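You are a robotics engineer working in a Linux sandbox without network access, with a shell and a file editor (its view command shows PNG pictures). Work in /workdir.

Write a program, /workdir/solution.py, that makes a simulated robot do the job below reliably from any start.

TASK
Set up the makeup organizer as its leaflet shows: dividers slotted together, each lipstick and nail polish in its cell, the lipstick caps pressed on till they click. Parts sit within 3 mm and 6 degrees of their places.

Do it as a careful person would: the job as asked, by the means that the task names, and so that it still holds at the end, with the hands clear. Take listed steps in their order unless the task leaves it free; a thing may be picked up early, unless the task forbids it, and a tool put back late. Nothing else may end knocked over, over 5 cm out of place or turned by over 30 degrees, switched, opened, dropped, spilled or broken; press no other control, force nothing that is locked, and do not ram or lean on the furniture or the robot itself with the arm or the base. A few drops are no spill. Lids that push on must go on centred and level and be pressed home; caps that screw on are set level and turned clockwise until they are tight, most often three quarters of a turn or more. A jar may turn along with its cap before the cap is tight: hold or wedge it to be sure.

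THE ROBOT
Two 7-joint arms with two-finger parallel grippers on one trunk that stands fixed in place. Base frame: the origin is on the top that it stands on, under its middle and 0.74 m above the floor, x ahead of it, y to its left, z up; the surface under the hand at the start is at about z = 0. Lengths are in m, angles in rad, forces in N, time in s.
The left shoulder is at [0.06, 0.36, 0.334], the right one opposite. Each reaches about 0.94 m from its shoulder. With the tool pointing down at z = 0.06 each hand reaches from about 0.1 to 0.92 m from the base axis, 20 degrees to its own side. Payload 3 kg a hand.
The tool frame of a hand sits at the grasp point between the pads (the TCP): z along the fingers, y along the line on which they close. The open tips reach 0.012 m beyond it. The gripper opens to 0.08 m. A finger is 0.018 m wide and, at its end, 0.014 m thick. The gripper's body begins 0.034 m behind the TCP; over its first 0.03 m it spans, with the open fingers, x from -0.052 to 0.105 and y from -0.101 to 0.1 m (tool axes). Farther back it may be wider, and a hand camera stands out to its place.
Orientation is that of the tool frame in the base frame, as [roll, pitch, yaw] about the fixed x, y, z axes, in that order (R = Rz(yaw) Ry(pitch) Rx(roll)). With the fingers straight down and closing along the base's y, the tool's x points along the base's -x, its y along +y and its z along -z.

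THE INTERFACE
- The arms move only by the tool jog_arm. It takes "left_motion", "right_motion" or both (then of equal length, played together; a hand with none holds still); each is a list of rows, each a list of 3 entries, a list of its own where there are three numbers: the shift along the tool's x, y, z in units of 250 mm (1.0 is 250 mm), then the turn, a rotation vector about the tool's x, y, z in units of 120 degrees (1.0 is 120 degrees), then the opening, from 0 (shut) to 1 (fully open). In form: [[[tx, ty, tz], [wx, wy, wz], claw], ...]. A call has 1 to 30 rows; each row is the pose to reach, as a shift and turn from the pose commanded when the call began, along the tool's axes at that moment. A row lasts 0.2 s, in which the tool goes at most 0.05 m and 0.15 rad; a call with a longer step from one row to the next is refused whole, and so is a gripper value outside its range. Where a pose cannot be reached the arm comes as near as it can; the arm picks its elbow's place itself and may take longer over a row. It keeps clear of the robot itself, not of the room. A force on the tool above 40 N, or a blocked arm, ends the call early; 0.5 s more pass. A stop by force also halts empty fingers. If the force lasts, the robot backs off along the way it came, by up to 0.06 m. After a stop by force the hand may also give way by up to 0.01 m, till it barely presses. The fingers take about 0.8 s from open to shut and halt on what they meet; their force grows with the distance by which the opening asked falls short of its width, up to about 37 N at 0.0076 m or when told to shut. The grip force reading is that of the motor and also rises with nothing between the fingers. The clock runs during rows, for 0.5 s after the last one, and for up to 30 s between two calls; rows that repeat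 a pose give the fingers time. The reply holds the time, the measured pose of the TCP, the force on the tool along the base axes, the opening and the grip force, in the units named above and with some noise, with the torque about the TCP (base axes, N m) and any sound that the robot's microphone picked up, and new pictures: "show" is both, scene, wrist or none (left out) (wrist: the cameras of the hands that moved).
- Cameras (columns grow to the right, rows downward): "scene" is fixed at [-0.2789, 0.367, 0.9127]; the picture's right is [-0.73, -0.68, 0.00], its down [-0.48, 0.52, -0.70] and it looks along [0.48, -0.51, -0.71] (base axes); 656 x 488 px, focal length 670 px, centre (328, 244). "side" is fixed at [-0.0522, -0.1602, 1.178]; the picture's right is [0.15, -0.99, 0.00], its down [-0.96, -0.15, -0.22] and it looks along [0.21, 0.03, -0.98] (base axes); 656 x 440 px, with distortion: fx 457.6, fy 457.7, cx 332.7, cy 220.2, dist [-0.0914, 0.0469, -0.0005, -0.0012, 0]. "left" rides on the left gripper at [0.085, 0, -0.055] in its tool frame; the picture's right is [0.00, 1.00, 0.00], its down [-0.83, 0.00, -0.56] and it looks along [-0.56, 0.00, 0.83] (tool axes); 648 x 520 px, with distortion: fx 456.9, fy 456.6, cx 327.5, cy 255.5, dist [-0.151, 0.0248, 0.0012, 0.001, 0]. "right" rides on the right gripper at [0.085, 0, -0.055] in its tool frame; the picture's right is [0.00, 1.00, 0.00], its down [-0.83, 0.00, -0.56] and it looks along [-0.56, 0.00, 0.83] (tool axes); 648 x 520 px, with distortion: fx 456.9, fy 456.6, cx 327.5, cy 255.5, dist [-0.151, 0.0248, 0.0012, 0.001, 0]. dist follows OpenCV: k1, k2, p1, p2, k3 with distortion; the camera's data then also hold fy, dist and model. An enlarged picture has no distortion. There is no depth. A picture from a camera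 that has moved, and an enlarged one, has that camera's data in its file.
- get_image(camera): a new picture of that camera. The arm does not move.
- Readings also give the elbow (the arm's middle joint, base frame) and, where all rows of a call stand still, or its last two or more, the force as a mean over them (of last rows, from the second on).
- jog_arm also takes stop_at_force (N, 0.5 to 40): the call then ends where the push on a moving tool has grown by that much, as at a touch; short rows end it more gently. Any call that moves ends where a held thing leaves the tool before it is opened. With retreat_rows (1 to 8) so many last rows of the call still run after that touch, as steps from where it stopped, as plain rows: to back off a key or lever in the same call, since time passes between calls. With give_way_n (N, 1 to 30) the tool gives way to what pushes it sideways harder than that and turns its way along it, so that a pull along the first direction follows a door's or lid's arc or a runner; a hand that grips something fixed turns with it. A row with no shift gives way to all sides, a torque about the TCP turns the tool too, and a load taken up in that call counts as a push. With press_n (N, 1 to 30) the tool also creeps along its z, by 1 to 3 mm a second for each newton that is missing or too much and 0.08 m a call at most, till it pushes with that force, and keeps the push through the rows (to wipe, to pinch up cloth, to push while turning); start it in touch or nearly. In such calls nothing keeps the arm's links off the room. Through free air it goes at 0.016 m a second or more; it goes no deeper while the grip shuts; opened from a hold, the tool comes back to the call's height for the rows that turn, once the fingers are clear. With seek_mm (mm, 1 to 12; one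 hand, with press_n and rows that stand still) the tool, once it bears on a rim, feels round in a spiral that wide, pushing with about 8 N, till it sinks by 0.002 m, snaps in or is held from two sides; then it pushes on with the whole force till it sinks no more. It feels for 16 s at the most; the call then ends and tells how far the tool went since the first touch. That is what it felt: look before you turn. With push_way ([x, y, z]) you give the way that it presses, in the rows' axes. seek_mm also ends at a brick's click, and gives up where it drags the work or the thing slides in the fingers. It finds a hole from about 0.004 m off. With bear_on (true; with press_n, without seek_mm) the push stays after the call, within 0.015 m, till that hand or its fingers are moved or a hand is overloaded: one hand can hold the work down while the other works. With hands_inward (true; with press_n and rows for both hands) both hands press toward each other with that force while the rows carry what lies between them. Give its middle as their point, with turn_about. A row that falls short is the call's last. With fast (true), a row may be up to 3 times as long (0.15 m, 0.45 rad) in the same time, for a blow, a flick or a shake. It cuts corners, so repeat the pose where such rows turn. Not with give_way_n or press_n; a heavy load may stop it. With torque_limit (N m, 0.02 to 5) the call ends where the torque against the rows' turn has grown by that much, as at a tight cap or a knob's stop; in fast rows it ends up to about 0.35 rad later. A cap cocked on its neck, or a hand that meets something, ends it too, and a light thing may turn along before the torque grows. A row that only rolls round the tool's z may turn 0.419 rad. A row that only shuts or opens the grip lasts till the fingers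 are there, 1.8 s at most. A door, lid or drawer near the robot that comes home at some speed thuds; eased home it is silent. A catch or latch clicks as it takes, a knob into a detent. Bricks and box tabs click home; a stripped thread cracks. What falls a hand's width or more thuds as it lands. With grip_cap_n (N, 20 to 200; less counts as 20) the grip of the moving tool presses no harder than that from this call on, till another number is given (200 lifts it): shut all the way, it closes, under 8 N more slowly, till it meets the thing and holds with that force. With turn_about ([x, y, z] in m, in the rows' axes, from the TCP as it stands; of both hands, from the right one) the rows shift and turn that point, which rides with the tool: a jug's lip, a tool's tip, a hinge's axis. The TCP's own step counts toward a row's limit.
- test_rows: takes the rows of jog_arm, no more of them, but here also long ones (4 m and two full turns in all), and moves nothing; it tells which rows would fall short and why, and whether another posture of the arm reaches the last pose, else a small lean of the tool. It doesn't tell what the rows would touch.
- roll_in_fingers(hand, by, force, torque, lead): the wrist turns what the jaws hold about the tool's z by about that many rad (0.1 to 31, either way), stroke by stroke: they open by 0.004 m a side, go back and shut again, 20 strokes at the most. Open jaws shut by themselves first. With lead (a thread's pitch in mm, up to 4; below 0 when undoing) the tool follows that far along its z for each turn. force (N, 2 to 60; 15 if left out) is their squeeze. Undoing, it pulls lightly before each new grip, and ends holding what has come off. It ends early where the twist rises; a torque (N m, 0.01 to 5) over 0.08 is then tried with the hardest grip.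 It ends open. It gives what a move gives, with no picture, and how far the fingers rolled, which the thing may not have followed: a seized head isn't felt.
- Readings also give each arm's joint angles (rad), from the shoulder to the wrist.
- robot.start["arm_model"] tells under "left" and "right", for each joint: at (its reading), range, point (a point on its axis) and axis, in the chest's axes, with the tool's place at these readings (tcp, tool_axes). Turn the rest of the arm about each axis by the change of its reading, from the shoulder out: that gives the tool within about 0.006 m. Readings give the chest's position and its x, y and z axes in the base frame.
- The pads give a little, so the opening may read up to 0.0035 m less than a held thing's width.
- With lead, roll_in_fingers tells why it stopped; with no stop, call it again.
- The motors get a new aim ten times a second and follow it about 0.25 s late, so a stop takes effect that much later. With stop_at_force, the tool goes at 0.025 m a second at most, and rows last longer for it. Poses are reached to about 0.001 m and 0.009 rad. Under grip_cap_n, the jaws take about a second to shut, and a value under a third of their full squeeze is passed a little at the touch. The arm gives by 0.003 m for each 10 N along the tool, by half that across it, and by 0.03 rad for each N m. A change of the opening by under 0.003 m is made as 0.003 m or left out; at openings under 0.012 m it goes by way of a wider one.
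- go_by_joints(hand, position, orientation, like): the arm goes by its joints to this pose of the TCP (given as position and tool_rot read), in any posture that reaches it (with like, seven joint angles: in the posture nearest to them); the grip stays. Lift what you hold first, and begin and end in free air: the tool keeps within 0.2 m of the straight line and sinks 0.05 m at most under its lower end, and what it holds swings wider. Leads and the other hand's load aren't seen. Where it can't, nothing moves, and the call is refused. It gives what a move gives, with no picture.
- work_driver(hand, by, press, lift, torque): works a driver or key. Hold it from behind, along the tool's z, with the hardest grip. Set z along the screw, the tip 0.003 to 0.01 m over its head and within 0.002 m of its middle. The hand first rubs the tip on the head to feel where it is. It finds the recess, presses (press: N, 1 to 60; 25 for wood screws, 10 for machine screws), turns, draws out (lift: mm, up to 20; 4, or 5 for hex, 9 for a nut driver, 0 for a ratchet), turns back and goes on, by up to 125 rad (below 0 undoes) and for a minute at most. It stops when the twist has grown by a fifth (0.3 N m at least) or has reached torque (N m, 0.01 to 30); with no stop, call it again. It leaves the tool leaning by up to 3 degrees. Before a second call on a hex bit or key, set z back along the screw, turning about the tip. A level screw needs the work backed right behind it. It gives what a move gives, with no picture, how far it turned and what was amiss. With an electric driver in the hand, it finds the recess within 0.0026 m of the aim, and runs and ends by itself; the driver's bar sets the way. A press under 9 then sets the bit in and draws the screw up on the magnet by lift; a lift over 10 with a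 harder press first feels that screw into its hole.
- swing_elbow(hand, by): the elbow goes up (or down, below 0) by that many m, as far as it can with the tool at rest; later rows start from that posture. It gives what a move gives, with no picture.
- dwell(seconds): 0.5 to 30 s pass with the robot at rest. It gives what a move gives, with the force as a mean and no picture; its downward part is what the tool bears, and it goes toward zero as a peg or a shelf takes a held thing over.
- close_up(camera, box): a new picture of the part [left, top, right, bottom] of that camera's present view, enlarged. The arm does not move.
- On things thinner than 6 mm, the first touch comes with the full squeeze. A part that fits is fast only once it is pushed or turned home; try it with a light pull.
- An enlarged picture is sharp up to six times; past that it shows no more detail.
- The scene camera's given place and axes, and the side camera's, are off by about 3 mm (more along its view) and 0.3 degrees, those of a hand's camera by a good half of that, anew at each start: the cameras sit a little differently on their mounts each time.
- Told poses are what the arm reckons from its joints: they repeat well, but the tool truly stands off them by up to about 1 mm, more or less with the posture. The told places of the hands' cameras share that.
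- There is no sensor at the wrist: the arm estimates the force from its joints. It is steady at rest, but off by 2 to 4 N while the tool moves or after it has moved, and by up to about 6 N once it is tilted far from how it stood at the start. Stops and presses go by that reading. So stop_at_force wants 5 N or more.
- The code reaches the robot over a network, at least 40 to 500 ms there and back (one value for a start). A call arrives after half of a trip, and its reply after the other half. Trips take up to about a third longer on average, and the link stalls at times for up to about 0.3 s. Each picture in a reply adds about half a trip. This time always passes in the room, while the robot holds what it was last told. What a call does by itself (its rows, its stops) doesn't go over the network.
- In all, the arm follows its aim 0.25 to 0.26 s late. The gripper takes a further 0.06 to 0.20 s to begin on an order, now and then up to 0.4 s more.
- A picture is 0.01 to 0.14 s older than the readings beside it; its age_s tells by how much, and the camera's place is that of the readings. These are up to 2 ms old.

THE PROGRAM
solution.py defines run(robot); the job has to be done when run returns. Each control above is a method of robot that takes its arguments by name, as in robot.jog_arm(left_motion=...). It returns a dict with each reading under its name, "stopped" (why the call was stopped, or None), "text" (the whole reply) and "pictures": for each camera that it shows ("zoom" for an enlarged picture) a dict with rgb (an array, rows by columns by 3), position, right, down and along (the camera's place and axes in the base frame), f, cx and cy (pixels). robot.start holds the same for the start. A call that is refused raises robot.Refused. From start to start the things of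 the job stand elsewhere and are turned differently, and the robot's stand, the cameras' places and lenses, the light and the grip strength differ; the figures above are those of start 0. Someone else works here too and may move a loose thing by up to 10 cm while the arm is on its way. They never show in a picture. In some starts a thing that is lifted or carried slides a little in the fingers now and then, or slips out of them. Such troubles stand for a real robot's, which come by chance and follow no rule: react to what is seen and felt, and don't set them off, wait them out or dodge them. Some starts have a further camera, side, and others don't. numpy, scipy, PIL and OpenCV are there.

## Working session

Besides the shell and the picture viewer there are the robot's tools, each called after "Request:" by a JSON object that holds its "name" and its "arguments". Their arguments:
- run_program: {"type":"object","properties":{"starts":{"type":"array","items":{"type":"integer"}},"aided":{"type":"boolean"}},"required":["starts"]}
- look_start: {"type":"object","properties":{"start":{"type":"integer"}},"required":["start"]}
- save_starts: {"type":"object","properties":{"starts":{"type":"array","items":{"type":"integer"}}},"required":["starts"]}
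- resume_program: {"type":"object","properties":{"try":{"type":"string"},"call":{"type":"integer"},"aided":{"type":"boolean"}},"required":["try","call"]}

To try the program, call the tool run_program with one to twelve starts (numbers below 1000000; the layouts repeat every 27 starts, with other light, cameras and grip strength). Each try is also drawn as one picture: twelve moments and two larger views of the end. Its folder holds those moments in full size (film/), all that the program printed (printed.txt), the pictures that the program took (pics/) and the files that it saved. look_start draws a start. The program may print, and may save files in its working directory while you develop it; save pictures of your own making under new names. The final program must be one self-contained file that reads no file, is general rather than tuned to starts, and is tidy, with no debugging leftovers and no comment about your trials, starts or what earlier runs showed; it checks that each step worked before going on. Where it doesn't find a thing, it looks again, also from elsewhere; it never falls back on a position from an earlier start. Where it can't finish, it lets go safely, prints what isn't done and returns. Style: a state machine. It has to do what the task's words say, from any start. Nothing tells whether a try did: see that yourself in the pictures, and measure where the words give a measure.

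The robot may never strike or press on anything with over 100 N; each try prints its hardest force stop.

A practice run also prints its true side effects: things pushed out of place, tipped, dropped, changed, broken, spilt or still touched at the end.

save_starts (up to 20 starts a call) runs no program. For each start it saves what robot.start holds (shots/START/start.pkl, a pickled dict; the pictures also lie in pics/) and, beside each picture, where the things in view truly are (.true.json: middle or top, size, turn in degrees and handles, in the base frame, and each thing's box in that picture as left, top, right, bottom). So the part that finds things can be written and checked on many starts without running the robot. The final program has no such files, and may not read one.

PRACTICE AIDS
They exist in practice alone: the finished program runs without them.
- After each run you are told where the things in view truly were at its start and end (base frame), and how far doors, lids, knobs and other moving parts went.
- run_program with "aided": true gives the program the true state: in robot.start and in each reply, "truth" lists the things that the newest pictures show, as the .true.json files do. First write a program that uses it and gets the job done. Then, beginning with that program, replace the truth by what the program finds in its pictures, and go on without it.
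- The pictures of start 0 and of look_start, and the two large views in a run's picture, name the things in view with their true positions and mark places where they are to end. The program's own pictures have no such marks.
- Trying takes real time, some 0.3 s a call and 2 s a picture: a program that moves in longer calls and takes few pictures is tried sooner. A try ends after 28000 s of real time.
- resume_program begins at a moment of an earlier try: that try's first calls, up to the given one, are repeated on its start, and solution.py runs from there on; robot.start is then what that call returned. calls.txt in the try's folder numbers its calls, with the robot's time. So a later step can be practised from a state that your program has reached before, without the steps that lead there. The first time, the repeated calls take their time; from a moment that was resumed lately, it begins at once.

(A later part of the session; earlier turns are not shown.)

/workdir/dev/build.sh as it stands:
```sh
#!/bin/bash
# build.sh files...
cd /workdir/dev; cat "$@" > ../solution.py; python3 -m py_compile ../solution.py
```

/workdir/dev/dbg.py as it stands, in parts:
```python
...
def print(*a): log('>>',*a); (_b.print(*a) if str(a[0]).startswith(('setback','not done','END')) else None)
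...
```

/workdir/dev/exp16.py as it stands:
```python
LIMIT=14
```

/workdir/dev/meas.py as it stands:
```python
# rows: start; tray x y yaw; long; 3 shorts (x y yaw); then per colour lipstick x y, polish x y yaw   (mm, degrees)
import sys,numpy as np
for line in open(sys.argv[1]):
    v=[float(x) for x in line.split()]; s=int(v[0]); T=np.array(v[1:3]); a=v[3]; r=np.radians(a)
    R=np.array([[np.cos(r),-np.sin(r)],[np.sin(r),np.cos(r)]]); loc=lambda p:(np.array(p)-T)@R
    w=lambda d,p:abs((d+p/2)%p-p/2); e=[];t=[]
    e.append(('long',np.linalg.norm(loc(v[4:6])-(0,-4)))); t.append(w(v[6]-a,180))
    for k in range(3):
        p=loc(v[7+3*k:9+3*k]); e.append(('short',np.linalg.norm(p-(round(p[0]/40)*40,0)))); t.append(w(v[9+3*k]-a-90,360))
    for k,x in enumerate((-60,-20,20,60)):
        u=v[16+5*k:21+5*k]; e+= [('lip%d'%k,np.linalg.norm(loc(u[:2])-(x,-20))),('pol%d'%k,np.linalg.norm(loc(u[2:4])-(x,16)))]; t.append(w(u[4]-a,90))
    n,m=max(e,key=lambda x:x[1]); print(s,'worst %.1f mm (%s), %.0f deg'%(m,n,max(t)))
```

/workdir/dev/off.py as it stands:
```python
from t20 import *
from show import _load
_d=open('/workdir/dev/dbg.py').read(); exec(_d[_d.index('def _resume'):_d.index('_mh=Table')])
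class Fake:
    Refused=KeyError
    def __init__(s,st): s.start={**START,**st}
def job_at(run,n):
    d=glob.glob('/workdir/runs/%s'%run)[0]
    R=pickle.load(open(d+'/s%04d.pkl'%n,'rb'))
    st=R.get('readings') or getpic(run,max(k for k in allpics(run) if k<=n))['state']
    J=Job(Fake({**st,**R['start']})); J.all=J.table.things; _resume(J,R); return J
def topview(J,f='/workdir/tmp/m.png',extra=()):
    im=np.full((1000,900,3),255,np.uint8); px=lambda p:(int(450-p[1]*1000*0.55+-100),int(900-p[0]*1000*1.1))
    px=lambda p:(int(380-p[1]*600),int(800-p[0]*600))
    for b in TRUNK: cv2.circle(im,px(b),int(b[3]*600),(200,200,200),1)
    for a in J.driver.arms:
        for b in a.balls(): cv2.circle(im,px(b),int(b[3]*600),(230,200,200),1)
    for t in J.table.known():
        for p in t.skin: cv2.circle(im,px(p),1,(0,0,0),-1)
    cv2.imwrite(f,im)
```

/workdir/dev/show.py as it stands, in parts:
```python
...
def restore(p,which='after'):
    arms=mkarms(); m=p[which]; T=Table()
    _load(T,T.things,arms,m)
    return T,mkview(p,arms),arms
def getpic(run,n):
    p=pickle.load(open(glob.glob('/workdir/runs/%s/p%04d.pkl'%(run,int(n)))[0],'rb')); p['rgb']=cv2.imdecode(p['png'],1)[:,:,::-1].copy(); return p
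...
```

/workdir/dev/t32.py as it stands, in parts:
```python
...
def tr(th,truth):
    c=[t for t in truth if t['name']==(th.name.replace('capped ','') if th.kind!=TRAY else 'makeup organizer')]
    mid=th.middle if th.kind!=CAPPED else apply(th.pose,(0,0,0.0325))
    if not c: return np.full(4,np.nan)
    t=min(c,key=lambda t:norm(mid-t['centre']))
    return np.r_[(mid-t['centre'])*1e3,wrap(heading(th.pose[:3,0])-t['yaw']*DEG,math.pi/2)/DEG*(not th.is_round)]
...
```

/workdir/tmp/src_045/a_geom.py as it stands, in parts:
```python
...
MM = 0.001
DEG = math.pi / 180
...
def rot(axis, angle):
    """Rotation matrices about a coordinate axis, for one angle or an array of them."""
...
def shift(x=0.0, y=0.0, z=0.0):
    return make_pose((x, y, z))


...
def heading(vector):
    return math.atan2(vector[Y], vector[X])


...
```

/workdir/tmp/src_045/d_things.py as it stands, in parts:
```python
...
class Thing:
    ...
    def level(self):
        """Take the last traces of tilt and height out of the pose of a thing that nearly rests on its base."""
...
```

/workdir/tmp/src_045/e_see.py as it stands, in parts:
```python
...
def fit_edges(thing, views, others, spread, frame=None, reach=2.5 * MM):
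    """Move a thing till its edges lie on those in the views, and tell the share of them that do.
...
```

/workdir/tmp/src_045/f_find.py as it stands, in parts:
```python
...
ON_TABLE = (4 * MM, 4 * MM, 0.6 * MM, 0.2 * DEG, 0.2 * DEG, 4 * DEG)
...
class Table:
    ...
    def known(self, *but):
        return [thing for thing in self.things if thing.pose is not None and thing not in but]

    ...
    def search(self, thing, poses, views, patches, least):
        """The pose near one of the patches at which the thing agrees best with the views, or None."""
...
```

View /workdir/tmp/m.png

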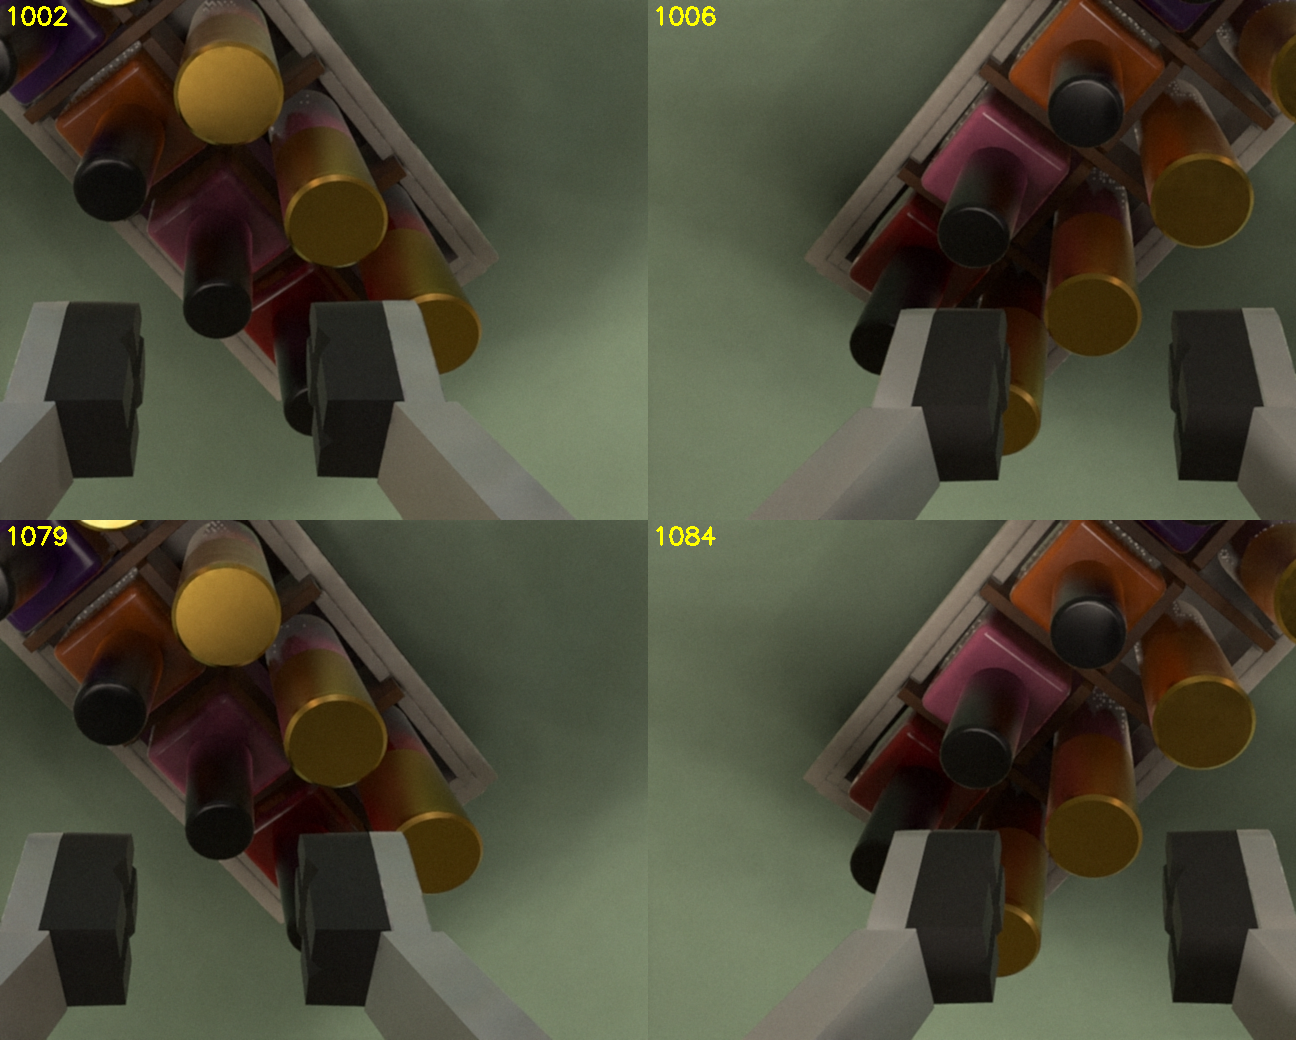

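```bash
cd /workdir/runs; ls -l --time-style=full-iso 045_start243/printed.txt 045_start243/solution.py 045_start243/pics/1398_zoom.png 045_start243/pics/1001_left.png 045_start243/pics/000_left.png 045_start2*/calls.txt | cut -c24-; ls 045_start243/pics | sort -n | tail -3; cd ../dev; ./build.sh src/*.py dbg.py exp16.py; free -m
```

```text
t  18637 1970-01-01 00:00:00.000000000 +0000 045_start242/calls.txt
t 448839 1970-01-01 00:00:00.000000000 +0000 045_start243/pics/000_left.png
t 439037 1970-01-01 00:00:00.000000000 +0000 045_start243/pics/1001_left.png
t 453334 1970-01-01 00:00:00.000000000 +0000 045_start243/pics/1398_zoom.png
t    905 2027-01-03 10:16:08.450840492 +0000 045_start243/printed.txt
t 135273 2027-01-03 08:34:20.069179245 +0000 045_start243/solution.py
t  18512 1970-01-01 00:00:00.000000000 +0000 045_start244/calls.txt
t  19541 1970-01-01 00:00:00.000000000 +0000 045_start245/calls.txt
t  20337 1970-01-01 00:00:00.000000000 +0000 045_start246/calls.txt
t  18521 1970-01-01 00:00:00.000000000 +0000 045_start247/calls.txt
t  20045 1970-01-01 00:00:00.000000000 +0000 045_start248/calls.txt
t  18742 1970-01-01 00:00:00.000000000 +0000 045_start249/calls.txt
t  17744 1970-01-01 00:00:00.000000000 +0000 045_start250/calls.txt
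t  22974 1970-01-01 00:00:00.000000000 +0000 045_start251/calls.txt
t  18351 1970-01-01 00:00:00.000000000 +0000 045_start252/calls.txt
t  17274 1970-01-01 00:00:00.000000000 +0000 045_start253/calls.txt
1397_zoom.png
1398_zoom.json
1398_zoom.png
               total        used        free      shared  buff/cache   available
Mem:            3984         447        3220          13         612        3536
Swap:              0           0           0
```

Request:
{"name": "run_program", "arguments": {"starts": [243,246,248,251], "aided": true}}

```text
start 243: the program ran to its end; ended at 1571 s after 850 calls; force stops 0; side effects: none; picture: runs/046_start243/film.png
truly, at the start (base frame, m): makeup organizer middle [0.223, -0.211, 0.017], turned 176.0 degrees; long divider middle [0.37, 0.174, 0.022], turned -90.0 degrees; short divider middle [0.33, 0.174, 0.022], turned -90.0 degrees; short divider middle [0.29, 0.174, 0.022], turned -90.0 degrees; short divider middle [0.25, 0.174, 0.022], turned -90.0 degrees; red lipstick middle [0.301, -0.115, 0.033], turned 129.0 degrees; red nail polish middle [0.393, -0.152, 0.036], turned -4.0 degrees; pink lipstick middle [0.553, -0.507, 0.033], turned 6.0 degrees; pink nail polish middle [0.22, -0.526, 0.036], turned 25.0 degrees; orange lipstick middle [0.094, -0.17, 0.033], turned -32.0 degrees; orange nail polish middle [0.332, -0.471, 0.036], turned -71.0 degrees; purple lipstick middle [0.374, -0.276, 0.033], turned -32.0 degrees; purple nail polish middle [0.284, -0.346, 0.036], turned 152.0 degrees; lipstick cap middle [0.303, 0.005, 0.012], turned -3.0 degrees; lipstick cap middle [0.357, -0.082, 0.012], turned -132.0 degrees; lipstick cap middle [0.356, -0.332, 0.012], turned -12.0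 degrees
truly, at the end (base frame, m): makeup organizer middle [0.222, -0.211, 0.017], turned 176.0 degrees; long divider middle [0.222, -0.207, 0.024], turned -4.0 degrees; short divider middle [0.222, -0.211, 0.024], turned -94.0 degrees; short divider middle [0.262, -0.214, 0.024], turned -94.0 degrees; short divider middle [0.182, -0.208, 0.024], turned -94.0 degrees; red lipstick middle [0.283, -0.195, 0.043], turned 6.0 degrees; red nail polish middle [0.282, -0.23, 0.046], turned -95.0 degrees; pink lipstick middle [0.244, -0.194, 0.043], turned 61.0 degrees; pink nail polish middle [0.241, -0.228, 0.046], turned 175.0 degrees; orange lipstick middle [0.205, -0.189, 0.043], turned -51.0 degrees; orange nail polish middle [0.202, -0.225, 0.046], turned 176.0 degrees; purple lipstick middle [0.165, -0.186, 0.043], turned -111.0 degrees; purple nail polish middle [0.162, -0.222, 0.046], turned -95.0 degrees; lipstick cap middle [0.244, -0.194, 0.063], turned 22.0 degrees; lipstick cap middle [0.165, -0.186, 0.063], turned 13.0 degrees; lipstick cap middle [0.283, -0.195, 0.063], turned 41.0 degrees
setback: things near the purple nail polish have moved
END t=1571 real=1385 setbacks=1

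start 246: the program ran to its end; ended at 1478 s after 831 calls; force stops 0; side effects: none; picture: runs/046_start246/film.png
truly, at the start (base frame, m): makeup organizer middle [0.288, -0.088, 0.017], turned -63.0 degrees; long divider middle [0.428, 0.22, 0.022], turned -118.0 degrees; short divider middle [0.393, 0.239, 0.022], turned -118.0 degrees; short divider middle [0.357, 0.258, 0.022], turned -118.0 degrees; short divider middle [0.322, 0.277, 0.022], turned -118.0 degrees; red lipstick middle [0.487, 0.043, 0.033], turned -20.0 degrees; red nail polish middle [0.309, -0.281, 0.036], turned -169.0 degrees; pink lipstick middle [0.139, 0.001, 0.033], turned -70.0 degrees; pink nail polish middle [0.267, -0.356, 0.036], turned 97.0 degrees; orange lipstick middle [0.42, -0.102, 0.033], turned 140.0 degrees; orange nail polish middle [0.253, -0.421, 0.036], turned 1.0 degrees; purple lipstick middle [0.243, -0.281, 0.033], turned 135.0 degrees; purple nail polish middle [0.413, -0.011, 0.036], turned 169.0 degrees; lipstick cap middle [0.148, 0.073, 0.012], turned 156.0 degrees; lipstick cap middle [0.142, -0.177, 0.012], turned 16.0 degrees; lipstick cap middle [0.078, -0.228, 0.012], turned 139.0 degrees
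truly, at the end (base frame, m): makeup organizer middle [0.288, -0.088, 0.017], turned -63.0 degrees; long divider middle [0.284, -0.09, 0.024], turned 117.0 degrees; short divider middle [0.27, -0.053, 0.024], turned 27.0 degrees; short divider middle [0.288, -0.088, 0.024], turned 27.0 degrees; short divider middle [0.306, -0.124, 0.024], turned 28.0 degrees; red lipstick middle [0.243, -0.043, 0.043], turned -38.0 degrees; red nail polish middle [0.276, -0.027, 0.046], turned 118.0 degrees; pink lipstick middle [0.261, -0.08, 0.043], turned -117.0 degrees; pink nail polish middle [0.293, -0.064, 0.046], turned 117.0 degrees; orange lipstick middle [0.28, -0.116, 0.043], turned -27.0 degrees; orange nail polish middle [0.311, -0.099, 0.046], turned 27.0 degrees; purple lipstick middle [0.299, -0.152, 0.043], turned 43.0 degrees; purple nail polish middle [0.329, -0.134, 0.046], turned 119.0 degrees; lipstick cap middle [0.28, -0.116, 0.063], turned -59.0 degrees; lipstick cap middle [0.261, -0.08, 0.063], turned -32.0 degrees; lipstick cap middle [0.299, -0.152, 0.063], turned -26.0 degrees
setback: the left arm found no way
END t=1478 real=1246 setbacks=1

start 248: the program ran to its end; ended at 1737 s after 977 calls; force stops 0; side effects: none; picture: runs/046_start248/film.png
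truly, at the start (base frame, m): makeup organizer middle [0.322, -0.127, 0.017], turned -85.0 degrees; long divider middle [0.376, 0.137, 0.022], turned -109.0 degrees; short divider middle [0.339, 0.15, 0.022], turned -109.0 degrees; short divider middle [0.301, 0.163, 0.022], turned -109.0 degrees; short divider middle [0.263, 0.176, 0.022], turned -109.0 degrees; red lipstick middle [0.197, -0.313, 0.033], turned -64.0 degrees; red nail polish middle [0.365, -0.416, 0.036], turned 146.0 degrees; pink lipstick middle [0.343, -0.264, 0.033], turned 93.0 degrees; pink nail polish middle [0.281, -0.37, 0.036], turned 97.0 degrees; orange lipstick middle [0.292, -0.279, 0.033], turned 97.0 degrees; orange nail polish middle [0.316, -0.474, 0.036], turned -19.0 degrees; purple lipstick middle [0.126, -0.073, 0.033], turned -126.0 degrees; purple nail polish middle [0.423, -0.483, 0.036], turned 58.0 degrees; lipstick cap middle [0.42, 0.015, 0.012], turned 54.0 degrees; lipstick cap middle [0.195, -0.15, 0.012], turned 89.0 degrees; lipstick cap middle [0.413, -0.238, 0.012], turned 127.0 degrees
truly, at the end (base frame, m): makeup organizer middle [0.322, -0.127, 0.017], turned -85.0 degrees; long divider middle [0.318, -0.127, 0.024], turned -85.0 degrees; short divider middle [0.326, -0.166, 0.024], turned 5.0 degrees; short divider middle [0.319, -0.087, 0.024], turned 4.0 degrees; short divider middle [0.322, -0.126, 0.024], turned 5.0 degrees; red lipstick middle [0.298, -0.069, 0.043], turned -164.0 degrees; red nail polish middle [0.332, -0.066, 0.046], turned -175.0 degrees; pink lipstick middle [0.3, -0.109, 0.043], turned 127.0 degrees; pink nail polish middle [0.337, -0.106, 0.046], turned 5.0 degrees; orange lipstick middle [0.304, -0.148, 0.043], turned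 71.0 degrees; orange nail polish middle [0.339, -0.146, 0.046], turned 5.0 degrees; purple lipstick middle [0.307, -0.188, 0.043], turned -153.0 degrees; purple nail polish middle [0.343, -0.185, 0.046], turned 94.0 degrees; lipstick cap middle [0.3, -0.109, 0.063], turned 130.0 degrees; lipstick cap middle [0.307, -0.188, 0.063], turned -55.0 degrees; lipstick cap middle [0.298, -0.069, 0.063], turned 50.0 degrees
setback: things near the lipstick cap have moved
setback: the lipstick cap slipped out of the fingers
END t=1737 real=1490 setbacks=2

start 251: the program ran to its end; ended at 1634 s after 901 calls; force stops 0; side effects: none; picture: runs/046_start251/film.png
truly, at the start (base frame, m): makeup organizer middle [0.283, 0.03, 0.017], turned -86.0 degrees; long divider middle [0.419, 0.204, 0.022], turned -82.0 degrees; short divider middle [0.379, 0.199, 0.022], turned -82.0 degrees; short divider middle [0.34, 0.193, 0.022], turned -82.0 degrees; short divider middle [0.3, 0.188, 0.022], turned -82.0 degrees; red lipstick middle [0.269, -0.342, 0.033], turned -158.0 degrees; red nail polish middle [0.458, 0.054, 0.036], turned -58.0 degrees; pink lipstick middle [0.459, -0.055, 0.033], turned 87.0 degrees; pink nail polish middle [0.257, -0.16, 0.036], turned -97.0 degrees; orange lipstick middle [0.21, -0.325, 0.033], turned -20.0 degrees; orange nail polish middle [0.387, -0.241, 0.036], turned -76.0 degrees; purple lipstick middle [0.392, 0.071, 0.033], turned 91.0 degrees; purple nail polish middle [0.355, -0.332, 0.036], turned -39.0 degrees; lipstick cap middle [0.209, -0.105, 0.012], turned 94.0 degrees; lipstick cap middle [0.386, -0.004, 0.012], turned -147.0 degrees; lipstick cap middle [0.361, -0.43, 0.012], turned 114.0 degrees
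truly, at the end (base frame, m): makeup organizer middle [0.283, 0.029, 0.017], turned -86.0 degrees; long divider middle [0.279, 0.029, 0.024], turned -86.0 degrees; short divider middle [0.286, -0.011, 0.024], turned 3.0 degrees; short divider middle [0.281, 0.069, 0.024], turned 4.0 degrees; short divider middle [0.283, 0.029, 0.024], turned 4.0 degrees; red lipstick middle [0.26, 0.086, 0.043], turned 101.0 degrees; red nail polish middle [0.295, 0.091, 0.046], turned -88.0 degrees; pink lipstick middle [0.262, 0.046, 0.043], turned -150.0 degrees; pink nail polish middle [0.298, 0.05, 0.046], turned -86.0 degrees; orange lipstick middle [0.263, 0.007, 0.043], turned -120.0 degrees; orange nail polish middle [0.3, 0.01, 0.046], turned 4.0 degrees; purple lipstick middle [0.266, -0.034, 0.043], turned 79.0 degrees; purple nail polish middle [0.303, -0.03, 0.046], turned -86.0 degrees; lipstick cap middle [0.262, 0.046, 0.063], turned -132.0 degrees; lipstick cap middle [0.26, 0.086, 0.063], turned 38.0 degrees; lipstick cap middle [0.263, 0.007, 0.063], turned -84.0 degrees
END t=1634 real=1395 setbacks=0
```

```bash
cd /workdir/dev; cp ../tmp/solution_045.py ../solution.py; ./lg 046_start243 835 850 | grep -v divider; tail -1 ../runs/046_start243/log.txt | sed 's/np.float64//g'; echo; ./lg 046_start251 886 901 | grep -v divider;  tail -1 ../runs/046_start251/log.txt | sed 's/np.float64//g'; cat > /tmp/r.txt <<'E'
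243 222 -211 176 222 -207 -4 222 -211 -94 262 -214 -94 182 -208 -94 283 -195 282 -230 -95 244 -194 241 -228 175 205 -189 202 -225 176 165 -186 162 -222 -95
251 283 29 -86 279 29 -86 286 -11 3 281 69 4 283 29 4 260 86 295 91 -88 262 46 298 50 -86 263 7 300 10 4 266 -34 303 -30 -86
E
python3 meas.py /tmp/r.txt; grep -h " cal " ../runs/046*/log.txt
```

```text
836 fit tray s=0.75 d[0.7 0.1 0.7](0.0) vs [-0.2 0.4 -1.6] tilt 0/0
838 fit tray s=0.77 d[0.0 0.1 -0.3](0.2) vs [-0.1 0.6 -1.9] tilt 0/0
838 fit red nail polish s=0.82 d[-0.0 0.0 -0.0](0.0) vs [-0.8 -0.8 -1.5] tilt 0/0
838 fit pink nail polish s=0.72 d[-0.0 0.0 -0.0](0.0) vs [-0.2 0.7 -1.5] tilt 0/0
838 fit orange nail polish s=0.71 d[0.0 0.0 -0.0](0.0) vs [-0.3 0.1 -1.5] tilt 0/0
838 fit purple nail polish s=0.51 d[-0.0 -0.0 -0.0](0.0) vs [-0.9 -3.2 -1.5] tilt 0/0
838 fit red capped lipstick s=0.78 d[-0.0 -0.1 0.1](0.0) vs [0.4 0.7 -1.6] tilt 0/0
838 fit pink capped lipstick s=0.65 d[-0.2 0.1 -0.3](-0.0) vs [0.3 0.5 -1.7] tilt 0/0
838 fit orange capped lipstick s=0.59 d[-0.1 -0.0 -0.3](-0.0) vs [-0.5 -0.1 -1.7] tilt 0/0
838 fit purple capped lipstick s=0.63 d[0.0 -0.1 -0.1](-0.0) vs [-0.5 -0.3 -1.7] tilt 0/0
CHOOSE #838 [1545s]
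APPROACH #838 [1545s] purple nail polish left tilt 34
#839 1552.8 jog l p[219.1 -211.7 147.5] F[-1.5, 1.4, -2.5] gap 27.0/0
844 fit tray s=0.70 d[-3.1 3.0 1.3](0.7) vs [-3.2 3.5 -0.5] tilt 0/0
844 fit purple nail polish s=0.58 d[-0.0 0.0 -0.0](0.0) vs [-3.8 -1.0 -0.2] tilt 0/0
845 fit purple nail polish s=0.58 d[0.5 2.6 -0.2](-1.0) vs [-3.3 1.5 -0.3] tilt 0/0
845 fit tray s=0.65 d[0.0 0.1 0.1](-0.1) vs [-3.1 3.7 -0.5] tilt 0/0
845 >> setback: things near the purple nail polish have moved
RECOVER #845 [1560s]
CHOOSE #845 [1560s]
FINISH #845 [1560s]
845 >> END t=1571 real=1385 setbacks=1
FINAL [('long divider', [(0.0), (0.0)]), ('short divider', [(0.0), (0.0)]), ('short divider', [(0.0), (0.0)]), ('short divider', [(0.0), (0.0)]), ('red lipstick', [(0.6), (0.0)]), ('pink lipstick', [(2.0), (0.3)]), ('orange lipstick', [(1.3), (0.2)]), ('purple lipstick', [(1.2), (0.3)]), ('red nail polish', [(0.6), (0.1)]), ('pink nail polish', [(0.5), (0.0)]), ('orange nail polish', [(0.9), (0.1)]), ('purple nail polish', [(0.8), (0.8)])]

886 fit purple nail polish s=0.65 d[0.0 0.0 -0.0](-0.0) vs [0.3 0.5 -1.0] tilt 0/0
CHOOSE #886 [1610s]
INSPECT #886 [1610s]
888 fit tray s=0.84 d[-0.4 -0.1 0.4](-0.0) vs [-0.2 0.4 -1.0] tilt 0/0
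890 fit tray s=0.83 d[0.2 -0.0 -0.0](0.1) vs [-0.0 0.4 -1.0] tilt 0/0
890 fit red nail polish s=0.62 d[0.0 0.0 0.0](-0.0) vs [-0.0 -0.4 -0.7] tilt 0/0
890 fit pink nail polish s=0.69 d[0.0 0.0 0.0](-0.0) vs [-0.1 -0.0 -0.7] tilt 0/0
890 fit orange nail polish s=0.71 d[0.0 -0.0 0.0](0.0) vs [0.7 0.1 -0.7] tilt 0/0
890 fit purple nail polish s=0.71 d[0.0 -0.0 0.0](0.0) vs [0.2 0.4 -0.7] tilt 0/0
890 fit red capped lipstick s=0.64 d[0.0 -0.2 -0.0](0.0) vs [-0.3 0.5 -0.6] tilt 0/0
890 fit pink capped lipstick s=0.70 d[0.3 -0.4 0.1](-0.0) vs [-0.1 0.3 -0.7] tilt 0/0
890 fit orange capped lipstick s=0.67 d[0.0 -0.8 0.2](-0.0) vs [0.2 0.2 -0.5] tilt 0/0
890 fit purple capped lipstick s=0.74 d[-0.3 -0.1 0.0](0.0) vs [0.2 0.2 -0.7] tilt 0/0
896 fit tray s=0.80 d[-0.2 0.3 -0.1](-1.0) vs [-0.2 0.6 -1.2] tilt 0/0
898 fit tray s=0.81 d[-0.4 0.0 -0.3](0.1) vs [-0.6 0.7 -1.5] tilt 1/0
898 fit red nail polish s=0.72 d[0.0 0.0 0.0](0.0) vs [0.7 -0.1 -1.6] tilt 1/0
898 fit pink nail polish s=0.65 d[0.0 0.0 0.0](0.0) vs [-0.0 0.2 -1.4] tilt 1/0
898 fit orange nail polish s=0.62 d[0.0 -0.0 0.0](0.0) vs [0.0 0.3 -1.1] tilt 1/0
898 fit purple nail polish s=0.64 d[0.0 -0.0 0.0](0.0) vs [-1.1 0.6 -0.9] tilt 1/0
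898 fit red capped lipstick s=0.78 d[0.1 0.3 -0.1](0.0) vs [0.4 1.7 -1.3] tilt 1/0
898 fit pink capped lipstick s=0.69 d[-0.6 0.5 0.1](0.0) vs [-0.8 1.6 -0.9] tilt 1/0
898 fit orange capped lipstick s=0.60 d[0.0 0.4 -0.2](0.0) vs [-0.5 1.4 -0.8] tilt 1/0
898 fit purple capped lipstick s=0.77 d[-0.4 0.5 0.0](0.0) vs [-1.6 1.5 -0.5] tilt 1/0
CHOOSE #898 [1626s]
FINISH #898 [1626s]
898 >> END t=1634 real=1395 setbacks=0
FINAL [('long divider', [(0.0), (0.0)]), ('short divider', [(0.0), (0.0)]), ('short divider', [(0.0), (0.0)]), ('short divider', [(0.0), (0.0)]), ('red lipstick', [(1.4), (0.1)]), ('pink lipstick', [(1.3), (0.5)]), ('orange lipstick', [(1.4), (0.2)]), ('purple lipstick', [(2.0), (0.3)]), ('red nail polish', [(0.4), (0.2)]), ('pink nail polish', [(0.4), (0.0)]), ('orange nail polish', [(0.5), (0.0)]), ('purple nail polish', [(0.3), (0.0)])]
243 worst 1.7 mm (pol0), 1 deg
251 worst 2.1 mm (lip3), 2 deg
      cal right 7 0.70 [0.1 -1.0 -0.2](0.04 -0.02 -0.00)
      cal left 7 0.39 [0.9 0.5 -0.1](0.13 -0.08 0.01)
      cal right 7 0.39 [2.2 -0.4 -1.6](-0.09 0.01 0.00)
      cal left 7 0.53 [1.8 1.1 -3.2](-0.25 0.14 0.05)
      cal right 7 0.81 [-0.2 -1.3 -3.8](0.09 0.02 0.27)
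      cal left 7 0.34 [2.2 -1.0 1.3](0.21 0.05 0.07)
      cal right 7 1.02 [-0.7 -1.6 -0.0](0.23 0.36 1.13)
      cal left 7 0.53 [-0.4 0.6 1.2](-0.03 -0.03 -0.01)
```

```bash
cd /workdir/dev; ./lg 046_start243 812 834 'fit|held|^[A-Z]' | grep -v divider; cat > /tmp/s.py <<'E'
import re,glob,collections,numpy as np
for f in sorted(glob.glob('/workdir/runs/04[1-6]*/log.txt')+glob.glob('/workdir/runs/03[3-9]*/log.txt')):
    bad=[];n=0;N=0;zs=[]
    for l in open(f):
        m=re.search(r'#(\d+)',l)
        if m: n=int(m[1])
        if re.match('[A-Z]',l): st=l.split()[0]
        m=re.search(r'fit (tray) s=(\S+) d\[(\S+) (\S+) (\S+)\].* vs truth \[(\S+) (\S+) (\S+)\]',l)
        if m:
            N+=1; v=list(map(float,m.groups()[1:])); zs.append(v[6])
            if 2.6<np.hypot(v[4],v[5])<20: bad.append('%d%s:%.1f/%.2f'%(n,st[:3],np.hypot(v[4],v[5]),v[0]))
    if N>20: print(f.split('/')[-2],N,'z %.1f'%np.median(zs),len(bad),*bad[:9])
E
python3 /tmp/s.py
```

```text
INSERT #812 [1507s] purple nail polish left tilt 25
813 fit tray s=0.68 d[-0.7 0.0 0.1](0.0) vs [-0.4 0.6 -1.2] tilt 0/0
814 held purple nail polish s=0.66 [-0.5 -0.1 -0.3](0.13 -0.05 0.17) vs [0.3 -0.1 -0.8] tilt 0/0
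817 fit tray s=0.68 d[-0.0 0.1 -0.2](0.1) vs [-0.5 0.7 -1.4] tilt 0/0
818 held purple nail polish s=0.67 [-0.5 -0.1 -0.3](0.03 0.02 -0.27) vs [-0.9 -0.4 -1.1] tilt 0/0
818 fit tray s=0.68 d[-0.0 -0.0 -0.1](-0.0) vs [-0.5 0.6 -1.5] tilt 0/0
CHECK #824 [1532s]
825 fit tray s=0.67 d[0.2 4.0 1.1](-0.1) vs [-0.2 4.7 -0.4] tilt 0/0
825 fit purple nail polish s=0.59 d[0.0 0.0 0.0](-0.0) vs [-0.8 3.7 -0.0] tilt 0/0
826 fit purple nail polish s=0.60 d[-0.3 -2.7 -0.2](0.3) vs [-1.1 1.1 -0.2] tilt 0/0
CHOOSE #826 [1532s]
INSPECT #826 [1532s]
831 fit tray s=0.73 d[-0.5 -4.4 -1.1](-0.0) vs [-0.8 0.3 -1.5] tilt 0/0
833 fit tray s=0.70 d[-0.1 0.1 -0.8](-0.0) vs [-0.8 0.4 -2.3] tilt 0/0
833 fit red nail polish s=0.60 d[-0.0 0.0 -0.0](0.0) vs [-1.6 -1.1 -1.7] tilt 0/0
833 fit pink nail polish s=0.64 d[-0.0 0.0 -0.0](-0.0) vs [-1.1 0.6 -1.8] tilt 0/0
833 fit orange nail polish s=0.55 d[0.0 0.0 -0.0](-0.0) vs [-1.1 0.1 -1.9] tilt 0/0
833 fit purple nail polish s=0.55 d[-0.0 0.0 0.2](0.0) vs [-1.8 -3.0 -2.0] tilt 0/0
833 fit red capped lipstick s=0.75 d[-0.0 -0.2 0.0](0.0) vs [-0.3 0.5 -2.1] tilt 0/0
833 fit pink capped lipstick s=0.73 d[0.2 0.0 0.2](-0.0) vs [-0.3 0.3 -1.9] tilt 0/0
833 fit orange capped lipstick s=0.66 d[-0.2 -0.0 0.1](0.0) vs [-1.1 -0.1 -2.1] tilt 0/0
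833 fit purple capped lipstick s=0.58 d[-0.0 0.3 -0.2](0.0) vs [-1.2 0.0 -2.3] tilt 0/0
033_start160 112 z -0.9 0
033_start161 85 z -0.8 0
033_start162 85 z -1.0 0
033_start163 92 z -1.1 0
033_start164 53 z -0.8 0
033_start165 24 z 0.3 0
033_start166 39 z -1.0 0
033_start167 101 z -0.5 2 574INS:3.5/0.37 858CHE:2.6/0.77
033_start168 137 z -0.7 0
033_start169 157 z -0.6 1 863INS:2.9/0.66
037_start213 89 z -0.7 0
037_start214 88 z -0.7 3 633INS:4.2/0.68 637INS:5.6/0.53 644CHE:3.7/0.77
038_start224 106 z -0.6 0
038_start225 106 z -0.7 0
038_start226 106 z -1.1 0
038_start227 116 z -0.8 1 597INS:3.5/0.78
041_start231 90 z -1.1 0
041_start234 104 z -0.8 1 782INS:3.4/0.19
041_start235 88 z -0.2 0
041_start236 96 z -0.9 0
041_start241 100 z -0.9 4 667INS:5.3/0.76 680INS:4.6/0.63 733INS:4.8/0.75 746INS:6.7/0.75
043_start231 112 z -0.8 5 797INS:3.0/0.84 808CHE:4.4/0.50 882INS:4.3/0.15 893CHE:2.6/0.86 1012INS:6.3/0.59
043_start234 88 z -0.9 1 644CHE:4.5/0.73
043_start235 102 z -0.5 0
043_start238 88 z -0.8 0
043_start241 44 z -0.9 0
043_start268 100 z -0.8 2 747INS:5.6/0.11 758CHE:3.5/0.39
044_start241 78 z -0.9 3 655CHE:4.0/0.77 891INS:4.3/0.60 1070INS:2.7/0.57
046_start243 78 z -1.5 3 825CHE:4.7/0.67 844APP:4.7/0.70 845APP:4.8/0.65
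046_start246 76 z -0.9 0
046_start248 87 z -0.8 1 592INS:3.1/0.60
046_start251 87 z -1.0 0
```

```bash
cd /workdir/dev; sed -n 155,248p src/e_see.py; sed -n 236,251p src/d_things.py; cat show.py | head -30
```

```text
COARSE_PIXEL, SWELLING = 0.22 * MM, 0.12 * MM


class Outline:
    """The edges of a thing that a view shows, each with how the picture changes across it."""

    STEP = 0.5

    def __init__(self, thing, view, others, reach):
        self.view = view
        eye = view.eye
        pixel = view.pixel_size(thing.middle)
        points, directions, insets = thing.shape.edges(apply(inverse(thing.pose), eye),
                                                       max(4 * pixel, thing.shape.radius / 50))
        placed = apply(thing.pose, points)
        pixels = view.project(placed)
        along = view.project(apply(thing.pose, points + 1e-4 * directions)) - pixels
        keep = view.shows(placed) & (norm(along) > 0.25e-4 / pixel)
        points, placed, pixels, along = (points + insets)[keep], placed[keep], pixels[keep], along[keep]
        things, normals = [thing] + others, unit(along)[:, ::-1] * (1, -1)
        visible = cast_all(things, eye, unit(placed - eye))[0] > norm(placed - eye) - 0.4 * MM
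        (depth, material, face), (depth_after, material_after, face_after) = (
            cast_all(things, eye, view.rays(pixels + side * 0.2 * normals)) for side in (-1, 1))
        steps_back = abs(depth - depth_after) > 2 * MM
        keep = visible & ((material != material_after) | (face != face_after) | steps_back)
        self.points, self.normals = points[keep], normals[keep]
        self.pixels = view.project(apply(thing.pose, self.points))
        self.swelling = (np.sign(depth_after - depth) * steps_back)[keep] / pixel
        self.trust = min(1, pixel / COARSE_PIXEL) ** 3 / 4
        self.leeway = max(0.75, 0.18 * MM / pixel)
        self.offsets = np.arange(-round(reach) - 2, round(reach) + 2.1, self.STEP)
        self.strength = self.edge_strength(norm(placed[keep] - eye))

    def edge_strength(self, distances):
        along = self.normals[:, ::-1] * (1, -1)
        steps = np.concatenate([self.offsets[:1] - self.STEP, self.offsets, self.offsets[-1:] + self.STEP])
        line = self.pixels[:, None] + steps[:, None] * self.normals[:, None]
        tones = sum(sample(self.view.tones, line + k * along[:, None]) for k in (-1.5, 0, 1.5)) / 3
        change = norm(tones[:, 2:] - tones[:, :-2]) * self.view.is_free(line[:, 1:-1], distances[:, None])
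        return change ** 2 / (change.max(1, keepdims=True) ** 2 + 0.35 ** 2)

    def travel(self, pose):
        """How far each point lies along its normal with the thing at another pose, in pixels."""
        return ((self.view.project(apply(pose, self.points)) - self.pixels) * self.normals).sum(1)

    def pull(self, travel, width):
        """For each point, the way to the edge near it and how much that edge counts."""
        away = self.offsets - travel[:, None]
        weights = self.strength ** 1.5 * np.exp(-0.5 * (away / width) ** 2)
        total = weights.sum(1) + 1e-9
        return (weights * away).sum(1) / total, total / (total + 0.3)

    def support(self, travel):
        """For each point, from 0 to 1, whether the picture has an edge right there."""
        return (self.strength * (abs(self.offsets - travel[:, None]) <= self.leeway)).max(1)


def fit_edges(thing, views, others, spread, frame=None, reach=2.5 * MM):
    """Move a thing till its edges lie on those in the views, and tell the share of them that do.

    The spread says how far it may be off along and about the frame's axes. A seventh number lets the whole outline
    swell or shrink a little, so that its blur is not taken for distance. The thing keeps how sure the six are.
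    """
    frame = shift(*thing.middle) if frame is None else frame
    start = inverse(frame) @ thing.pose
    spread, twist = np.append(spread, SWELLING), np.zeros(6)
    pixel = min(view.pixel_size(thing.middle) for view in views)
    for search in (max(reach / pixel, 3), 3):
        outlines = [Outline(thing, view, others, search * pixel / view.pixel_size(thing.middle)) for view in views]
        outlines = [outline for outline in outlines if len(outline.points) > 5]
        if not outlines:
            return 0.0
        nudged = [frame @ twist_pose(twist + step) @ start for step in 1e-5 * np.eye(6)]
        slopes = [np.column_stack([outline.travel(pose) / 1e-5 for pose in nudged] + [outline.swelling])
                  for outline in outlines]
        change = np.zeros(7)
        for width in np.repeat(np.geomspace(search / 2, 1.0, 6), 3):
            information, push = np.diag(spread ** -2), -(np.append(twist, 0) + change) / spread ** 2
            for outline, slope in zip(outlines, slopes):
                way, weight = outline.pull(slope @ change, width)
                weighted = slope.T * weight * outline.trust
                information += weighted @ slope
                push += weighted @ way
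            change += np.linalg.solve(information, push) * min(2.0, 1 + 1 / width ** 2)
        twist += change[:6]
        thing.pose = frame @ twist_pose(twist) @ start
    thing.covariance = np.linalg.inv(information)[:6, :6]
    support = np.concatenate([outline.support(slope @ change) for outline, slope in zip(outlines, slopes)])
    upright = np.concatenate([abs(outline.normals[:, X]) > 0.7 for outline in outlines])
    weights = np.where(upright, *(min(1, 16 / max(1, these.sum())) for these in (upright, ~upright)))
    return support @ weights / max(8, weights.sum())


        return make_pose((-middle[X], -middle[Y], -self.shape.lowest(rotation)), rotation)

    def level(self):
        """Take the last traces of tilt and height out of the pose of a thing that nearly rests on its base."""
        up = self.local[Z, :3]
        axis = abs(up).argmax()
        rest = unit(up * (1, 1, 0)) if self.is_round and axis != Z else np.eye(3)[axis] * np.sign(up[axis])
        if self.kind == LEAFLET or up @ rest < math.cos(5 * DEG):
            return
        middle = shift(*self.shape.middle)
        local = self.local @ middle @ twist_pose(np.r_[0, 0, 0, np.cross(rest, up)]) @ inverse(middle)
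        lift = local[Z, 3] + self.shape.lowest(local[:3, :3]) - (0 if self.base is None else SEAT[self.base.kind])
        if lift < 2.5 * MM:
            self.local = above(local, -lift)

    def with_riders(self, riders):
from lib import *
import sys
_d=open('/workdir/dev/dbg.py').read(); exec(_d[_d.index('def _load'):_d.index('def _resume')])
def restore(p,which='after'):
    arms=mkarms(); m=p[which]; T=Table()
    _load(T,T.things,arms,m)
    return T,mkview(p,arms),arms
def getpic(run,n):
    p=pickle.load(open(glob.glob('/workdir/runs/%s/p%04d.pkl'%(run,int(n)))[0],'rb')); p['rgb']=cv2.imdecode(p['png'],1)[:,:,::-1].copy(); return p
if __name__=='__main__':
    ims=[];labs=[]; run=sys.argv[1]
    for a in sys.argv[2:]:
        if '_' in a: run=a; continue
        a=a.split(':'); n=a[0].rstrip('br'); p=getpic(run,n); T,v,arms=restore(p,'before' if 'b' in a[0] else 'after')
        box=tuple(map(int,a[1].split(','))) if len(a)>1 else (0,0,648,520)
        ims.append(overlay(v,[] if 'r' in a[0] else [t for t in T.known() if t.kind!=LEAFLET],box=box,k=700/(box[2]-box[0]))); labs.append(a[0]+' '+p['tag'])
    mont(ims,'/workdir/tmp/m.png',min(len(ims),2 if len(ims)<5 else 3),1 if len(ims)<5 else 0.75,labs)
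```

```bash
cd /workdir/dev; cat > t64.py <<'E'
from t32 import *
from show import restore
for run,n in [('046_start243',825),('046_start243',844),('046_start248',592),('044_start241',655),('044_start241',891),('043_start234',644),('043_start231',1012),('043_start231',808),('041_start241',667),('041_start241',733),('038_start227',597),('043_start268',747)]:
    p=getpic(run,n); T,v,arms=restore(p,'before'); th=T.tray; th.level(); start=th.pose; o=T.known(th); reach=0.04*th.shape.radius
    print(run,n,'before',tr(th,p['truth']).round(1))
    s=fit_edges(th,[v],o,(1*MM,1*MM,.6*MM,.2*DEG,.2*DEG,.6*DEG),reach=1.5*MM); out=['T %.2f %s'%(s,tr(th,p['truth'])[:3].round(1))]
    for x,y in ((0,0),(0,1),(0,-1),(1,0),(-1,0)):
        th.pose=shift(*rot(Z,heading(start[:3,X]))@(x*reach,y*reach,0))@start
        s=fit_edges(th,[v],o,ON_TABLE,reach=reach); out.append('%.2f %s'%(s,tr(th,p['truth'])[:2].round(1)))
    print('    ',*out,sep=' | ')
E
export OMP_NUM_THREADS=1; ./py t64.py; python3 show.py 046_start243 825r 825 844r 844
```

```text
046_start243 825 before [-0.5  0.6 -0.5  0. ]
     | T 0.56 [-0.5  0.8 -1. ] | 0.59 [-0.7  3.6] | 0.55 [-0.5  0.8] | 0.67 [-0.2  4.7] | 0.59 [-0.7  3.8] | 0.50 [4.6 3.6]
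046_start243 844 before [-0.1  0.6 -0.5  0.1]
     | T 0.43 [-0.9  2.3 -1.1] | 0.70 [-3.2  3.5] | 0.70 [-3.1  3.4] | 0.68 [-3.2  3.6] | 0.69 [-3.2  3.5] | 0.53 [7.8 2.9]
046_start248 592 before [-0.6 -0.3 -0.5 -0.6]
     | T 0.00 [-0.6 -0.3 -0.5] | 0.00 [-0.6 -0.3] | 0.00 [3.4 0. ] | 0.60 [-2.9 -1.2] | 0.00 [-0.3 -4.3] | 0.32 [-0.9  3.7]
044_start241 655 before [ 1.2  0.2 -0.5  0.7]
     | T 0.73 [ 1.2 -0.2 -1. ] | 0.77 [ 3.1 -2.5] | 0.73 [ 3.  -2.4] | 0.73 [ 1.3 -0.3] | 0.71 [ 1.1 -0.2] | 0.77 [ 3.2 -2.5]
044_start241 891 before [ 1.1  0.4 -0.5  0.5]
     | T 0.72 [ 1.5  0.  -0.8] | 0.00 [ 7.  -3.6] | 0.50 [ 4.6 -5.6] | 0.00 [ 9.1 -0.9] | 0.60 [4.3 0.5] | 0.56 [ 5.9 -4.9]
043_start234 644 before [ 0.6  0.2 -0.5 -0.3]
     | T 0.67 [ 1.2  0.3 -0.8] | 0.66 [2.  0.4] | 0.00 [ 1.3 -3.8] | 0.73 [1.4 4.3] | 0.69 [1.6 0.2] | 0.00 [4.5 0.8]
043_start231 1012 before [-0.4 -0.5 -0.5 -0.4]
     | T 0.65 [-0.7 -0.5 -0.6] | 0.00 [-1.6 -0.4] | 0.66 [ 1.7 -0.7] | 0.00 [-4.4 -0.2] | 0.00 [-0.7 -4.5] | 0.47 [-2.1  3.6]
043_start231 808 before [ 0.2  0.9 -0.5 -0.2]
     | T 0.00 [ 0.2  0.9 -0.5] | 0.00 [0.2 0.9] | 0.00 [4.2 0.6] | 0.50 [-3.6  2.6] | 0.00 [0.3 1.6] | 0.00 [0.5 4.8]
041_start241 667 before [ 0.6 -0.2 -0.5 -0.2]
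     | T 0.65 [ 0.8 -0.7 -0.7] | 0.76 [ 4.4 -2.9] | 0.66 [ 2.1 -4.8] | 0.71 [ 6.4 -0.9] | 0.77 [ 4.9 -1.7] | 0.58 [ 3.2 -4.1]
041_start241 733 before [ 0.2 -0.2 -0.5  0. ]
     | T 0.64 [ 0.5 -0.6 -0.8] | 0.75 [ 4.1 -2.5] | 0.59 [ 1.7 -4.7] | 0.76 [ 6.3 -0.7] | 0.70 [ 5.1 -1.5] | 0.54 [ 3.  -3.9]
038_start227 597 before [-1.4  1.  -0.5  0.4]
     | T 0.86 [-0.8 -0.3 -0.6] | 0.87 [-0.7 -0.4] | 0.87 [-0.7 -0.4] | 0.47 [-1.7 -2.1] | 0.88 [-0.7 -0.4] | 0.63 [-2.2  4.3]
043_start268 747 before [ 0.4  1.5 -0.5  0.5]
     | T 0.00 [ 0.4  1.5 -0.5] | 0.00 [0.4 1.5] | 0.00 [-0.6 -1.4] | 0.00 [4.  3.3] | 0.11 [-1.4  5.4] | 0.00 [ 2.1 -2.1]
```

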